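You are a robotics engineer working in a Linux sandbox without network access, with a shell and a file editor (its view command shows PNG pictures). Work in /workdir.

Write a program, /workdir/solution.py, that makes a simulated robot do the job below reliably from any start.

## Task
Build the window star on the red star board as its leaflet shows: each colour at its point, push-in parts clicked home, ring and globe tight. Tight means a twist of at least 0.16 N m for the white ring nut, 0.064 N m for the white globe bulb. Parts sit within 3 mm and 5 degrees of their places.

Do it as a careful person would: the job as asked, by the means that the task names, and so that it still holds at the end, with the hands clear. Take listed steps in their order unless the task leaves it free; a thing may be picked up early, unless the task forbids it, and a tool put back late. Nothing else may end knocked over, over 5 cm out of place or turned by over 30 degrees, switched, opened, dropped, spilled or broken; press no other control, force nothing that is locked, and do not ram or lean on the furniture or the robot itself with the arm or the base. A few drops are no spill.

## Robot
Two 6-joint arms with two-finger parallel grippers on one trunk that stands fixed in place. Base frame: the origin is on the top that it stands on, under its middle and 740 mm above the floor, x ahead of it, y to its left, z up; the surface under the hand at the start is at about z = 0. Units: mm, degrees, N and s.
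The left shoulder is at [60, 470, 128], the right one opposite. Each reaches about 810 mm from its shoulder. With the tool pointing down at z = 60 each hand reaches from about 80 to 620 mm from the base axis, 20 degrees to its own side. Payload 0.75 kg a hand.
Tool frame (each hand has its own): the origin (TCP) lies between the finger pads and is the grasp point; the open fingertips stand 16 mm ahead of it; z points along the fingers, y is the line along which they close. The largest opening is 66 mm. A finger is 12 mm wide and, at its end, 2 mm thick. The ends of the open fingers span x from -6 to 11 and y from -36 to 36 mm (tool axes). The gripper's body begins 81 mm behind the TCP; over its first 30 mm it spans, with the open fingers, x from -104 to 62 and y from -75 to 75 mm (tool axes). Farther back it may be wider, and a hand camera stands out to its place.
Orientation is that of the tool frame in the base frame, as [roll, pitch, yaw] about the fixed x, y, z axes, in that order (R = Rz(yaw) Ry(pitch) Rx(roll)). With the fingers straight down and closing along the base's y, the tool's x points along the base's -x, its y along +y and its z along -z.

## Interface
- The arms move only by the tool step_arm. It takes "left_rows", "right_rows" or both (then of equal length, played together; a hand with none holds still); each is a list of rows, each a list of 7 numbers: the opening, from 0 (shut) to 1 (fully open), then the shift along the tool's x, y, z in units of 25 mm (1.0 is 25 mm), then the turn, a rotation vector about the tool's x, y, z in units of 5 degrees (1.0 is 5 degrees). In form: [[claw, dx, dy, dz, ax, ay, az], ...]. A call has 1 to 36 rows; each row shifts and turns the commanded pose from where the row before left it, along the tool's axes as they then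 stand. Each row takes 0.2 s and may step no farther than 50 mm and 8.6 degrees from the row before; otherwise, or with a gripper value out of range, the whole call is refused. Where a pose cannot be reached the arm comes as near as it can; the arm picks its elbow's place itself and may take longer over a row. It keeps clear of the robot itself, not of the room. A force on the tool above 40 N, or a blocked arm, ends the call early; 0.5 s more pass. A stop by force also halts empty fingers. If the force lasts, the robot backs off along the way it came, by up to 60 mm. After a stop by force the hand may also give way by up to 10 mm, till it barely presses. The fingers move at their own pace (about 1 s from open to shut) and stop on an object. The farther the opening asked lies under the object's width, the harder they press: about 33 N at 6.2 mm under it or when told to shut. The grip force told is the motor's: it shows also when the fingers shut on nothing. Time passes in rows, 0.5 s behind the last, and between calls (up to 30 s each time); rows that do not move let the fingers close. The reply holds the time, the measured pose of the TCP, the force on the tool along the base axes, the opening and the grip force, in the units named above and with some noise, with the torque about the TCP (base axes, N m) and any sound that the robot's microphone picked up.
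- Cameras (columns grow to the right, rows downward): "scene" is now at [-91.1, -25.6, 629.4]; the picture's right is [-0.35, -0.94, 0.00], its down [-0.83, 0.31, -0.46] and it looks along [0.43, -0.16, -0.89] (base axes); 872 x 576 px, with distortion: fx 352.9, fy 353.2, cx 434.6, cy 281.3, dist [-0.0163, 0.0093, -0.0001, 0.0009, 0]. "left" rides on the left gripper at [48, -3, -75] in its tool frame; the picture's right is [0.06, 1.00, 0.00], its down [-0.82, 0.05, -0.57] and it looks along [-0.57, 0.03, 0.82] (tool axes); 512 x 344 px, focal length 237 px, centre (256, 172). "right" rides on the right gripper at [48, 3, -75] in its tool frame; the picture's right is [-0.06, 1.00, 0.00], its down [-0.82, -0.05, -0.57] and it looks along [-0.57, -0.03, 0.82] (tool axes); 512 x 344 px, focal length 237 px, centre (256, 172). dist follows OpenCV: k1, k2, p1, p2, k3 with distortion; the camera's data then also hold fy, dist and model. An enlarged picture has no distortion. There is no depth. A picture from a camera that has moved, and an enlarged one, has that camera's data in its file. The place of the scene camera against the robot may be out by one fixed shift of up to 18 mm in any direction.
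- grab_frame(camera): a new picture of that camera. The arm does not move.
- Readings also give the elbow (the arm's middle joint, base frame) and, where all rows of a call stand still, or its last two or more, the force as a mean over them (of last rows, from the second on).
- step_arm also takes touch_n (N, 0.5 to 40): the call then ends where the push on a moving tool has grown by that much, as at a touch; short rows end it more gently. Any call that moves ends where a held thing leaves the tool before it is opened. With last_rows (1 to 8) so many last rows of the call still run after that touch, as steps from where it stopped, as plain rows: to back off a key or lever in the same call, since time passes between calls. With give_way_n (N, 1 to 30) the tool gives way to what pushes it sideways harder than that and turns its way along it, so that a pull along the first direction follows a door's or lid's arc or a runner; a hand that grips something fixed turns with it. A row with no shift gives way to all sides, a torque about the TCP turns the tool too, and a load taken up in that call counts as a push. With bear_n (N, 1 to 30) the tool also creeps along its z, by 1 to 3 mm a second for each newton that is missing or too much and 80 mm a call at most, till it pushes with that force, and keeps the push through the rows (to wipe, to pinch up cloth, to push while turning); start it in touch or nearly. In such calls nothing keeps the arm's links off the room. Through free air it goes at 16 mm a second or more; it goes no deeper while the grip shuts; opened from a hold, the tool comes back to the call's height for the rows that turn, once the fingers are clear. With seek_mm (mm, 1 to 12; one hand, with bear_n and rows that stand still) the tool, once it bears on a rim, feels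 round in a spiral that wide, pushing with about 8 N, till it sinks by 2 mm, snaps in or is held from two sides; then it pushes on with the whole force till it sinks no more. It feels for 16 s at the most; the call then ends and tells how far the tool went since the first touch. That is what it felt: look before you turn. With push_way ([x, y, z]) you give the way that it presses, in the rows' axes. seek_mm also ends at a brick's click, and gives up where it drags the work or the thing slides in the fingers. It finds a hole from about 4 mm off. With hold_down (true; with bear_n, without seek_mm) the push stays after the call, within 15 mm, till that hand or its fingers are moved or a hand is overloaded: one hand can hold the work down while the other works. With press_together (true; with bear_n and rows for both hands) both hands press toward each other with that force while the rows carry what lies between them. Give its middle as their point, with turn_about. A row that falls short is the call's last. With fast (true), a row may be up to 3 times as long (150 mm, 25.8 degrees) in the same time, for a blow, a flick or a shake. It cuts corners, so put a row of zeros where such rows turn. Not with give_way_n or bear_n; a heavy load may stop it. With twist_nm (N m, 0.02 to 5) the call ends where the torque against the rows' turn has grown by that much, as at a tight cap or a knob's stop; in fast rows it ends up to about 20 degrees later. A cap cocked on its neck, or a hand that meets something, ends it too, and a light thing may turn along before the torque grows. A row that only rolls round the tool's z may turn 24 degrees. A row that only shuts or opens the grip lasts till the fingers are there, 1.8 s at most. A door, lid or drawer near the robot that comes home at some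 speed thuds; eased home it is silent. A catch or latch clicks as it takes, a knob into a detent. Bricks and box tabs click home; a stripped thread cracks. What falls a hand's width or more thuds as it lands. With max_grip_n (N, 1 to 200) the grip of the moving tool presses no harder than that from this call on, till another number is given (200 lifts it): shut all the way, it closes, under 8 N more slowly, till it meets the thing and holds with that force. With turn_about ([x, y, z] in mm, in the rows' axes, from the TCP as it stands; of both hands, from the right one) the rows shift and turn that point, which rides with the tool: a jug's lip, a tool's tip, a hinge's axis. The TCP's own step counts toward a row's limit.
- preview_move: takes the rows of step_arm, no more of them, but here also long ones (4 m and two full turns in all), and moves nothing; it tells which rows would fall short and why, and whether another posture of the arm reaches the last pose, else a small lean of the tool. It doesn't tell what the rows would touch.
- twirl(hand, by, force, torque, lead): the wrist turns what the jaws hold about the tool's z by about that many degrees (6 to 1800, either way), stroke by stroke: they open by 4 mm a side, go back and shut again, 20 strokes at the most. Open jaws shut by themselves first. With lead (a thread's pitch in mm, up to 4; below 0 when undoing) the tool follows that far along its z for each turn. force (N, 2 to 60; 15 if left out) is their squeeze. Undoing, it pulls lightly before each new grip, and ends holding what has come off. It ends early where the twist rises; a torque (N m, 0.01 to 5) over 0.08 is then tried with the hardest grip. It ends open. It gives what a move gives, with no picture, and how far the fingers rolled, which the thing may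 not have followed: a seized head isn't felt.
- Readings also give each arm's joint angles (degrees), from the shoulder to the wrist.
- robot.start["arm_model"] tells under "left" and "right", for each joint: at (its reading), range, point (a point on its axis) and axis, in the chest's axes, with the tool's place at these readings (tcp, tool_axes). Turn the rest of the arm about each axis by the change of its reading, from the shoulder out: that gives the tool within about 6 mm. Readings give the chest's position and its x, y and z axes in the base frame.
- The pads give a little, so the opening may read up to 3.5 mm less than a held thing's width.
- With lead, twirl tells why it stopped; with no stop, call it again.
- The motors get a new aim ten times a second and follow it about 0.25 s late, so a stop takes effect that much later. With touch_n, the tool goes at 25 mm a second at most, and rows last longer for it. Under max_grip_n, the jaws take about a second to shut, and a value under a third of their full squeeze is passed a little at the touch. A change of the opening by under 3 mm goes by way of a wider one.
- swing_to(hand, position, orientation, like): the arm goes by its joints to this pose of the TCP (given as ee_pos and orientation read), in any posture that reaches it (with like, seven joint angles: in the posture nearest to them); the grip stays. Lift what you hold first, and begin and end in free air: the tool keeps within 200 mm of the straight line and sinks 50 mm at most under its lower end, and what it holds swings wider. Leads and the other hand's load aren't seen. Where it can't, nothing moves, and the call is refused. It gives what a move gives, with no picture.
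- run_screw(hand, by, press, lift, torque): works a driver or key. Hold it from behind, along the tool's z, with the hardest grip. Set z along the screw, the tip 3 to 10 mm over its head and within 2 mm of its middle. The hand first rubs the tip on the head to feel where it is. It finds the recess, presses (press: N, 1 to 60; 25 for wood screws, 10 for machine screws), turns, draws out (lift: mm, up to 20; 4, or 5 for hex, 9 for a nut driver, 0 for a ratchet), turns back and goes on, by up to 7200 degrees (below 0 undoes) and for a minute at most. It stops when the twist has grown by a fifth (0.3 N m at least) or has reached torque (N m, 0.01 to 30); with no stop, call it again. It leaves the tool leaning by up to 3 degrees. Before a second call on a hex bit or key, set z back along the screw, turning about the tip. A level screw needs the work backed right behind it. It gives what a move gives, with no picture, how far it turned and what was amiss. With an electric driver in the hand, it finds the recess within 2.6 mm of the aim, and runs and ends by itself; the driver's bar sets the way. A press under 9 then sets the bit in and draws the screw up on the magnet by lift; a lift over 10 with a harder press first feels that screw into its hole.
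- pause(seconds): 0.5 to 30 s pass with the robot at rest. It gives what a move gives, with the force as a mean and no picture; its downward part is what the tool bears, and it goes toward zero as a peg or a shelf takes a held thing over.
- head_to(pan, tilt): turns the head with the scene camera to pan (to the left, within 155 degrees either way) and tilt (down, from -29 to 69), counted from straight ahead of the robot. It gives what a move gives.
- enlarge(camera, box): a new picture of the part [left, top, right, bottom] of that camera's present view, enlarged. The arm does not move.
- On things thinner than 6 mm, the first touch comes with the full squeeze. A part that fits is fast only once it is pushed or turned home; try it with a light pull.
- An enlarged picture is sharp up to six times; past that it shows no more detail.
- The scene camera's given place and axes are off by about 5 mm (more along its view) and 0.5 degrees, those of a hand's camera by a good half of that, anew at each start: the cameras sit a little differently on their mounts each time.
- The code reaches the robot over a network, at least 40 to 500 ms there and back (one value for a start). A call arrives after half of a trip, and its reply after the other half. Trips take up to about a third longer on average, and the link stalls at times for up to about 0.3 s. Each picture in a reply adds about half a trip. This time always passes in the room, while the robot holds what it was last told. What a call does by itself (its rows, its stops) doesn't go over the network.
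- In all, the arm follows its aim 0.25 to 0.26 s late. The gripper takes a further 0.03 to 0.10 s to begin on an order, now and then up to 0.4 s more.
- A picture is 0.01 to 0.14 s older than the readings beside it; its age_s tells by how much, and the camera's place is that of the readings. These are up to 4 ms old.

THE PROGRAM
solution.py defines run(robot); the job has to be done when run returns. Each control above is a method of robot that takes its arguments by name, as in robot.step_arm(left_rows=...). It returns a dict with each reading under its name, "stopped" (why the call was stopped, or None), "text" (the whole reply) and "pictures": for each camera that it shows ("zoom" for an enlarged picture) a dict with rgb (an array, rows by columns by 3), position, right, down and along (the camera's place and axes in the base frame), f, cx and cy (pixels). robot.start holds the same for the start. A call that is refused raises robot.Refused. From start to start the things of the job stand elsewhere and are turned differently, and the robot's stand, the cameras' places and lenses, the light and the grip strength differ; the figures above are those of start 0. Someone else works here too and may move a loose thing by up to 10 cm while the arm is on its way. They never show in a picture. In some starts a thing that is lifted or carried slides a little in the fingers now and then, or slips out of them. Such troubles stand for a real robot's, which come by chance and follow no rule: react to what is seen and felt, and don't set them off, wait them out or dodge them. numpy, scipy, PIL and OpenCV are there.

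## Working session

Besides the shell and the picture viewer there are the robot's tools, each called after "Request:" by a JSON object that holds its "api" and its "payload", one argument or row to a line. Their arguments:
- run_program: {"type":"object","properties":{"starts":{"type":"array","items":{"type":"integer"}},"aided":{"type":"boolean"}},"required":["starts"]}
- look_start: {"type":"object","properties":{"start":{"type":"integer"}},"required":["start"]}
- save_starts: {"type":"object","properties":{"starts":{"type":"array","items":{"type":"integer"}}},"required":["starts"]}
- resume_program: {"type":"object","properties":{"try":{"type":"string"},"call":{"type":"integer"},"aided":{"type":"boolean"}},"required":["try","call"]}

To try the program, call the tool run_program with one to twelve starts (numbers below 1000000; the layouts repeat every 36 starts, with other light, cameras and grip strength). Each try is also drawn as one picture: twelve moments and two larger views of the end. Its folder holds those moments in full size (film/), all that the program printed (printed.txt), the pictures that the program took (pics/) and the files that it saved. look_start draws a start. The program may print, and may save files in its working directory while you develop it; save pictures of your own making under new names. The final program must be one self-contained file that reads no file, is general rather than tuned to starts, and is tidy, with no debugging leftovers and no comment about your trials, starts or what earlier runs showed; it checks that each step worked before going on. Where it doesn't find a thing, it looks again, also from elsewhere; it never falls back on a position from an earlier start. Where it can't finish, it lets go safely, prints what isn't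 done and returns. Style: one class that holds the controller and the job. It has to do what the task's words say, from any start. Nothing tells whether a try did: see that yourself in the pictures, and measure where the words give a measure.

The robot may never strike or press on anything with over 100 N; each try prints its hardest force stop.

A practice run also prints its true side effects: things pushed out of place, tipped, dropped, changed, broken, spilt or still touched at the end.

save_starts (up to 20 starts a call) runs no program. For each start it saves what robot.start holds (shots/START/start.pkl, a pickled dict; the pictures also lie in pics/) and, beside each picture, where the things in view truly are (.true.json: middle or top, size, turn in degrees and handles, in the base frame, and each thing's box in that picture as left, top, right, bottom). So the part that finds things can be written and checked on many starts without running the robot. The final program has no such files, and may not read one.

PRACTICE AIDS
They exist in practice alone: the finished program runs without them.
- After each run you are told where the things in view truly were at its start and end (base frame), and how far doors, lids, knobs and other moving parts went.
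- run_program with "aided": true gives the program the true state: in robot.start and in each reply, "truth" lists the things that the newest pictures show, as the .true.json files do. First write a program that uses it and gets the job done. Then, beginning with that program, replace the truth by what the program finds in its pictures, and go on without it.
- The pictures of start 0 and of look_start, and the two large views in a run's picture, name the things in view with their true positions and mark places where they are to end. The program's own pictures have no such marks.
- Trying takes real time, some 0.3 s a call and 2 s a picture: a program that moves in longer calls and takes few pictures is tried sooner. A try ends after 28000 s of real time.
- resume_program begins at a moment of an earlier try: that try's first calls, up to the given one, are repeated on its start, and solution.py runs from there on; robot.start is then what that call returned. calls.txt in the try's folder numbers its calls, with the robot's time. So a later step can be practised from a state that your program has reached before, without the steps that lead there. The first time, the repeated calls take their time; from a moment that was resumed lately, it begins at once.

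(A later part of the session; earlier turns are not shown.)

```bash
cd /workdir && cat exp/devtail.py exp/e9.py exp/e10.py exp/e11.py exp/e12.py exp/det1.py dev.py
```

```text
import pickle, time, re, os
np.set_printoptions(precision=2, suppress=True, linewidth=200)
class D:
    f=None; seen=[]; n=0; clock=0; log=[]; truth={}; t0=time.time(); b=None
    @staticmethod
    def note(*a):
        if D.f is None: D.f=open('log.txt','a',buffering=1)
        print(f'[{D.n} {D.clock:.0f}s]',*[round(float(x),2) if isinstance(x,(float,np.floating)) else x for x in a],file=D.f)
    @staticmethod
    def call(b,name,k,r):
        D.n+=1; D.clock=r.get('clock',D.clock); D.b=b
        for t in r.get('truth') or []: D.truth[(t['name'],t.get('id'))]=t
        D.last_truth=r.get('truth') or getattr(D,'last_truth',[])
        extra={k:v for k,v in r.items() if not k.startswith(('left','right','chest','head')) and k not in('text','clock','truth','pictures') and v is not None}
        if 'clock' in r and (extra or name in('twirl',) or 'bear_n' in k): D.note('  >',name,extra,r['text'].split('clock')[0].strip()[:400])
        with open('calls.pkl','ab') as f:
            pickle.dump((name,k,{a:v for a,v in r.items() if a!='pictures'},{h:(m['errors'],m['slack'],m['lead']) for h,m in b.arms.items()}),f)
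    @staticmethod
    def state(b,tag=''):
        d={k:v for k,v in b.__dict__.items() if k not in('robot',)}
        pickle.dump(d,open(f'state{D.n}.pkl','wb')); D.note('STATE',tag)
    @staticmethod
    def kindof(name):
        w=name.split(); return {'globe':'globe','push-in':w[0]}.get(w[1],w[-1])
    @staticmethod
    def true(kind,pose):
        off=D.b.board@pose_of([-373.3,84.7,0]); c=[(carry(off,t['centre']),t) for t in getattr(D,'last_truth',[]) if D.kindof(t['name'])==kind]
        c=[x for x in c if np.linalg.norm(x[0]-pose[:3,3])<45]
        return min(c,key=lambda x:np.linalg.norm(x[0]-pose[:3,3])) if c else None
    @staticmethod
    def err(kind,pose):
        t=D.true(kind,pose); return '' if t is None else f"err {(pose[:3,3]-t[0]).round(1)} tilt {angle_between(Z,pose[:3,2]):.0f}/{t[1]['tilt']}"
    @staticmethod
    def near(kind,pose):
        t=D.true(kind,pose); return '' if t is None else f"T {[int(x) for x in t[1]['centre']]} {t[1]['tilt']} {t[1]['yaw']:.0f}"
    @staticmethod
    def dump(tag,view,**k):
        v=dict(view,maps={},rgb=cv2.imencode('.jpg',np.clip(view['rgb'],0,255).astype(np.uint8),[1,97])[1],cover=None if view['cover'] is None else cv2.imencode('.png',view['cover'])[1])
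        pickle.dump(dict(view=v,board=D.b.board,**k),open(f'v{D.n:04d}_{tag}.pkl','wb'))
    @staticmethod
    def restore(b,path):
        b.__dict__.update(pickle.load(open(path,'rb'))); D.b=b; D.last_truth=b.robot.start.get('truth') or b.reading.get('truth') or []; D.n=int(re.findall(r'state(\d+)',path)[0])
def truths(b):
    b.parts=[p for p in b.parts if p.get('done')]; off=b.board@pose_of([-373.3,84.7,0])
    for c in ([390,150,0],[250,-450,0]):
        b.scene_view(np.array(c),140)
        for t in D.last_truth:
            k=D.kindof(t['name']); p=carry(off,t['centre'])
            if k in SHAPES and all(np.linalg.norm(p-q['pose'][:3,3])>16 for q in b.parts):
                b.parts.append(dict(kind=k,tilt=t['tilt'],pose=axis_pose(p,heading(t['yaw']) if k=='fuse' else Z) if k!='star' else pose_of(p-[11,0,8],turn(Z*(t['yaw']+90)))))
def run(robot):
    b=StarBuilder(robot); hand='right'
    b.move('right',pose_of([250,-500,330],DOWN),45)
    b.find_board(); truths(b); b.calibrate_arm(hand)
    for place in [STEPS[i] for i in (0,1,4,7,16,8)]:
        kind=place['kind']
        if kind=='star': b.park(hand); hand='left'; b.calibrate_arm(hand)
        elif hand=='left': b.park(hand); hand='right'
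        for i in range(2):
            part=min([p for p in b.parts if p['kind']==kind and not p.get('done') and not p['tilt']],key=lambda p:np.linalg.norm(p['pose'][:3,3]-[350,-350,0]))
            t=time.process_time(); plan=plan_transfer(b.room(part),b.arms[hand],kind,part['pose'],[b.board@p for p in place['poses']],place['entry']+22)
            D.note('PLAN',kind,plan['cost'],angle_between(plan['put'][:3,2],-Z),time.process_time()-t)
            try: b.take(hand,part,plan['grip']); break
            except Trouble as e: D.note('TROUBLE',e); b.park(hand); truths(b)
        ok=b.insert(hand,place,plan['put']); b.release(hand); part['done']=True; D.note('DONE',ok,D.near(kind,part['pose'])); D.state(b,kind)
def run(robot):
    b=StarBuilder.__new__(StarBuilder); b.robot=robot; D.restore(b,'/workdir/runs/015_start2/state217.pkl'); hand='right'; arm=b.arms[hand]
    part=[p for p in b.parts if p['kind']=='nut'][0]; pinch=HOLDS['nut']['pinch']
    c=carry(b.board,Z*65)
    for stroke in range(6):
        t=D.true('nut',part['pose']); c[2]=t[0][2]
        q=joints_for(arm,pose_of(c+Z*12.5,DOWN)); q[5]=-160; T=tool_at(arm,q)
        arm['opening']=58; b.swing(hand,[joints_for(arm,shifted(T,Z*16))]); b.lower(hand,T,pinch,1,1)
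        b.grip(hand,0,15); q=b.joints(hand); T=b.tool(hand); tight=False
        D.note('GRIP',b.width(hand),b.reading['right_finger_force'],b.reading['right_moment'],D.near('nut',part['pose']))
        for k in range(10):
            q[5]+=31; j=q+give(arm,q)*(2+.1*k)
            try: b.follow(hand,[j],48,free=False,twist_nm=.12)
            except Trouble as e: D.note('STOP',e); tight=True
            D.note(q[5],b.joints(hand)[5],b.tool(hand)[:3,3]-T[:3,3],b.load(hand),b.width(hand),b.reading['right_moment'],D.near('nut',part['pose']))
            if tight: break
        if tight:
            D.state(b,'tight'); q[5]=b.joints(hand)[5]
            for g in (15,33):
              b.grip(hand,0,g)
              for k in range(12):
                q[5]+=1 if k<6 else 4; b.follow(hand,[q+give(arm,q)*2],48,free=False,rest=2)
                D.note(g,q[5],b.joints(hand)[5],b.tool(hand)[:3,3]-T[:3,3],b.width(hand),b.reading['right_moment'],D.near('nut',part['pose']),D.near('holder',part['pose']))
        b.grip(hand,58); b.move(hand,shifted(b.tool(hand),Z*16))
        if tight and D.true('nut',part['pose'])[0][2]<61: break
    D.state(b)
def run(robot):
    b=StarBuilder.__new__(StarBuilder); b.robot=robot; D.restore(b,'/workdir/runs/017_start2/state314.pkl'); hand='right'; arm=b.arms[hand]
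    arm['picture']=pickle.load(open('/workdir/shots/2/start.pkl','rb'))['pictures']['right']
    for place in (STEPS[-1],):
        kind=place['kind']; part=[p for p in b.parts if p['kind']==kind][0]
        plan=plan_transfer(b.room(part),b.arms[hand],kind,part['pose'],[b.board@p for p in place['poses']],place['entry']+22)
        D.note('PLAN',kind,plan['cost'],angle_between(plan['put'][:3,2],-Z))
        b.take(hand,part,plan['grip']); ok=b.insert(hand,place,plan['put']); b.release(hand); D.note('DONE',ok,D.near(kind,part['pose'])); D.state(b,kind)
    pinch=HOLDS['globe']['pinch']; c=carry(part['pose'],Z*10)
    q=joints_for(arm,pose_of(c+Z*10,DOWN)); q[5]=-160; T=tool_at(arm,q)
    arm['opening']=54; b.swing(hand,[joints_for(arm,shifted(T,Z*30))]); b.move(hand,shifted(T,Z*16)); b.lower(hand,T,pinch,1,1)
    for stroke in range(6):
        b.grip(hand,0,10); q=b.joints(hand); tight=False
        D.note('GRIP',b.width(hand),b.reading['right_finger_force'],b.reading['right_moment'],D.near('globe',part['pose']))
        b.follow(hand,[q+give(arm,q)*3],48,free=False)
        for k in range(4):
            tight=b.roll(hand,78,10,twist_nm=.1)
            D.note(tight,b.joints(hand)[5],b.tool(hand)[:3,3]-T[:3,3],b.load(hand),b.width(hand),b.reading['right_moment'][2],D.near('globe',part['pose']))
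            if tight: break
        if tight:
            D.state(b,'tight')
            for g in (10,20,33):
              b.grip(hand,0,g)
              for k in range(6):
                b.roll(hand,.6 if k<3 and g==10 else 4,10,rest=2)
                D.note(g,b.joints(hand)[5],b.tool(hand)[:3,3]-T[:3,3],b.width(hand),b.reading['right_moment'][2],D.near('globe',part['pose']),D.near('holder',b.board@pose_of(Z*48)))
        b.ease(hand); b.grip(hand,54)
        if tight: break
        b.roll(hand,-160-b.joints(hand)[5],23); D.note('back',b.tool(hand)[:3,3]-T[:3,3])
    b.move(hand,shifted(b.tool(hand),Z*40))
def run(robot):
    b=StarBuilder(robot)
    for hand,arm in b.arms.items():
        b.swing(hand,[joints_for(arm,pose_of(arm['shoulder']+[190,0,200],DOWN))])
    b.find_board(); V=[]; T=[]
    for x,y,r in [(20,290,220)]+[(x,y,130) for y in (-410,-150,110,330) for x in (65,-165)]:
        v=b.scene_view(carry(b.board,(x,y,20)),r)
        V.append(dict(v,maps={},rgb=cv2.imencode('.jpg',np.clip(v['rgb'],0,255).astype(np.uint8),[1,98,cv2.IMWRITE_JPEG_SAMPLING_FACTOR,cv2.IMWRITE_JPEG_SAMPLING_FACTOR_444])[1]))
        for t in D.last_truth:
            if D.kindof(t['name']) in SHAPES and not any(np.linalg.norm(np.subtract(t['centre'],u['centre']))<6 for u in T): T.append(t)
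    pickle.dump(dict(views=V,truth=T,board=b.board),open('survey.pkl','wb'))
import sys,time; sys.path[:0]=['/workdir']
from dev import *
import star as S, collections
ims=[]; M=collections.defaultdict(list)
for s in sys.argv[1:]:
    d=survey(s); room=dict(board=d['board'],deck=23); t=time.time(); P=[]; S.D.seen.clear()
    for i,v in enumerate(d['views']):
        sure=[p for p in P if p['merit']>.9]; need=collections.Counter(q['kind'] for q in S.STEPS)-collections.Counter(q['kind'] for q in sure)
        parts=S.find_parts(room,v,[k for k in need if (k=='star')==(i==0)],sure); P=sorted(P+parts,key=lambda p:-p['merit']); P=[p for j,p in enumerate(P) if not any(S.overlap(p,q) for q in P[:j])]
        for p in parts: p['view']=v
    out=[]; left=list(d['truth']); need=collections.Counter(q['kind'] for q in S.STEPS)
    for p in sorted(P,key=lambda p:-p['merit']):
        m=[t for t in left if t['kind']==p['kind'] and np.linalg.norm(t['p']-p['pose'][:3,3])<20]; tl=S.angle_between(S.Z,p['pose'][:3,2]); need[p['kind']]-=1; txt=None
        if p['kind']=='fuse': tl=abs(90-tl)
        if m:
            left=[t for t in left if t is not m[0]]; e=np.linalg.norm(m[0]['p']-p['pose'][:3,3])*(p['kind']!='star')
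            if e>3.6 or p['others'] or p['kind']=='fuse' or tl>3 or m[0]['tilt']: txt=f"{p['kind'][:3]} {p['merit']:.2f} e{e:.0f} t{tl:.0f}/{m[0]['tilt']}"+'+'*len(p['others'])
        elif need[p['kind']]<0 or p['kind'] not in('sleeve','orange','purple') or tl>3: txt=f"{'?' if need[p['kind']]<0 else '~'}{p['kind'][:3]} {p['merit']:.2f} {p['pose'][:2,3].round().astype(int)} t{tl:.0f}"
        if need[p['kind']]>=0: M[p['kind']].append(p['merit'])
        if txt:
            out.append(txt); im=overlay(p['view'],[(S.SHAPES[p['kind']],p['pose'])],box=(p['pose'][:3,3],40,200)); cv2.putText(im,s+' '+txt,(2,12),0,.4,(255,255,0),1,cv2.LINE_AA); ims.append(im)
    print(s,f'{time.time()-t:.1f}s',dict(collections.Counter(x[0][:3] for x in S.D.seen if not x[1])),len(P),'; '.join(out),'MISSED',[(t['kind'],t['centre']) for t in left],+need)
    for t in left: im=overlay(bestview(d,t['p']),[],box=(t['p'],40,200)); cv2.putText(im,s+' missed',(2,12),0,.4,(255,0,0),1,cv2.LINE_AA); ims.append(im)
for k,m in M.items(): print(k,np.percentile(m,[0,10,50,100]).round(2),end='; ')
save('a',grid(ims[:40],8))
import json, pickle, numpy as np, cv2, glob, os
from scipy.spatial.transform import Rotation as Rot
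np.set_printoptions(precision=2, suppress=True, linewidth=170)
def load(path):
    p=json.load(open(path.replace('.png','.json')))
    for k in ('position','right','down','along'): p[k]=np.array(p[k])
    p['rgb']=cv2.imread(path)[:,:,::-1].copy()
    return p
def camR(p): return np.array([p['right'],p['down'],p['along']]).T
def onplane(p,uv,z):
    uv=np.atleast_2d(uv).astype(float)
    d=np.c_[(uv[:,0]-p['cx'])/p['f'],(uv[:,1]-p['cy'])/p.get('fy',p['f']),np.ones(len(uv))]@camR(p).T
    return p['position']+d*((z-p['position'][2])/d[:,2])[:,None]
def proj(p,X):
    c=(np.atleast_2d(X)-p['position'])@camR(p)
    return np.c_[c[:,0]/c[:,2]*p['f']+p['cx'],c[:,1]/c[:,2]*p.get('fy',p['f'])+p['cy']]
def save(name,rgb): cv2.imwrite(f'/workdir/tmp/{name}.png',np.ascontiguousarray(rgb[:,:,::-1]) if rgb.ndim==3 else rgb)
def grid(ims,cols,w=None):
    if w: ims=[cv2.resize(i,(w,int(i.shape[0]*w/i.shape[1])),interpolation=cv2.INTER_AREA) for i in ims]
    h=max(i.shape[0] for i in ims); ww=max(i.shape[1] for i in ims)
    out=np.zeros((h*((len(ims)+cols-1)//cols),ww*cols,3),np.uint8)
    for k,i in enumerate(ims):
        if i.ndim==2: i=np.dstack([i]*3)
        out[k//cols*h:k//cols*h+i.shape[0],k%cols*ww:k%cols*ww+i.shape[1]]=i
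    return out
def overlay(view,items,zoom=1,box=None):
    import star as S
    im=np.clip(view['rgb'],0,255).astype(np.uint8); o=np.zeros(2)
    if box is not None:
        c=np.round(S.project(view,box[0])).astype(int); h=int(box[1]*view['f']/np.linalg.norm(view['pose'][:3,3]-box[0]))
        im=cv2.copyMakeBorder(im,2000,2000,2000,2000,0)[c[1]-h+2000:c[1]+h+2000,c[0]-h+2000:c[0]+h+2000]; o=c-h; zoom=box[2]/(2*h)
        if im.shape[0]!=2*h or im.shape[1]!=2*h: return np.zeros((box[2],box[2],3),np.uint8)
    im=cv2.resize(im,None,fx=zoom,fy=zoom,interpolation=cv2.INTER_CUBIC)
    for it in items:
        sh,pose=it[:2]; col=it[2] if len(it)>2 else (255,0,255)
        P,T,N,C=S.outline(sh,S.carry(S.inverse(pose),view['pose'][:3,3])); P=S.carry(pose,P)
        if view.get('cover') is not None and len(P): k=S.sample(view['cover'],S.project(view,P))==0; P=P[k]; C=C[k]
        for uv,c in zip((S.project(view,P)-o+.5)*zoom-.5,C):
            if abs(uv).max()<5000: cv2.circle(im,tuple(int(v*16) for v in uv),14,(0,255,255) if c=='inner' else col,-1,cv2.LINE_AA,4)
    return im
def kindof(name):
    w=name.split()
    return {'globe':'globe','push-in':w[0]}.get(w[1],w[-1])
def calls(run):
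    out=[]
    with open(f'/workdir/runs/{run}/calls.pkl','rb') as f:
        while True:
            try: out.append(pickle.load(f))
            except EOFError: return out
def plot(series,w=420,h=300,lim=None,line=False,title=''):
    im=np.full((h,w,3),255,np.uint8); A=np.concatenate(series)
    lo,hi=(A.min(0),A.max(0)) if lim is None else map(np.array,lim)
    f=lambda p:((np.array(p)-lo)/(hi-lo)*[w-20,-(h-20)]+[10,h-10]).astype(int)
    cv2.line(im,tuple(f([lo[0],0])),tuple(f([hi[0],0])),(200,200,200)); cv2.line(im,tuple(f([0,lo[1]])),tuple(f([0,hi[1]])),(200,200,200))
    for k,s in enumerate(series):
        c=[(220,0,0),(0,0,220),(0,150,0),(200,120,0),(150,0,150),(0,150,150)][k%6]
        if line: cv2.polylines(im,[f(s).astype(np.int32)],False,c,1,cv2.LINE_AA)
        for p in f(s): cv2.circle(im,tuple(p),1,c,-1)
    cv2.putText(im,f'{title} x {lo[0]:.1f}..{hi[0]:.1f} y {lo[1]:.1f}..{hi[1]:.1f}',(5,14),0,.45,(0,0,0),1,cv2.LINE_AA); cv2.rectangle(im,(0,0),(w-1,h-1),(0,0,0))
    return im
def ortho(view,c,half,z,res=2,step=20):
    import star as S
    hx,hy=(half,half) if np.isscalar(half) else half
    xs=c[0]+hx-(np.arange(int(2*hx*res))+.5)/res; ys=c[1]+hy-(np.arange(int(2*hy*res))+.5)/res
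    P=np.stack(np.broadcast_arrays(xs[:,None],ys[None],z),-1)
    im=np.clip(255*(S.sample(view['rgb'],S.project(view,P))/220)**.7,0,255).astype(np.uint8)
    for x in range(-1000,1000,step):
        for y in range(-1000,1000,step):
            cv2.circle(im,(int((hy-y)*res),int((hx-x)*res)),2 if x%100==0 and y%100==0 else 1,(255,0,255) if x and y else (0,255,255),-1)
    return im
def dumps(run,pat='*',half=36,px=400,cols=4,name='a',maxn=20):
    import star as S
    ims=[]
    for f in sorted(sum([glob.glob(f'/workdir/runs/{run}/v{p}.pkl') for p in pat.split()],[]))[:maxn]:
        d=undump(f); k=f[:-4].split('_')[-1]; d['view']['rgb']=255*(d['view']['rgb']/230)**.7
        im=overlay(d['view'],[(d.get('shape') or S.SHAPES[k],d['pose'])],box=(d['pose'][:3,3],half if k!='star' else 130,px)); im=cv2.resize(im,(px,px))
        cv2.putText(im,f.split('start')[-1][:-4],(3,14),0,.5,(255,255,0),1,cv2.LINE_AA); ims.append(im)
    save(name,grid(ims,cols))
def undump(f):
    d=pickle.load(open(f,'rb')); v=d['view']
    if v['rgb'].ndim<3:
        v['rgb']=cv2.imdecode(v['rgb'],1)
        if v['cover'] is not None: v['cover']=cv2.imdecode(v['cover'],0)
    if v['cover'] is None: v['cover']=np.zeros(v['rgb'].shape[:2],np.uint8)
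    v['rgb']=v['rgb'].astype(np.float32); return d
def survey(s):
    d=pickle.load(open(f'/workdir/data/s{s}.pkl','rb'))
    for v in d['views']: v['rgb']=cv2.imdecode(v['rgb'],1).astype(np.float32); v['cover']=np.zeros(v['rgb'].shape[:2],np.uint8)
    for t in d['truth']: t['kind']=kindof(t['name']); t['p']=(d['board']@np.r_[np.array(t['centre'])-[373.3,-84.7,0],1])[:3]
    return d
def bestview(d,p):
    import star as S
    return min(d['views'][1:],key=lambda v:(np.abs(S.project(v,p)-[436,288])/[436,288]).max())
```

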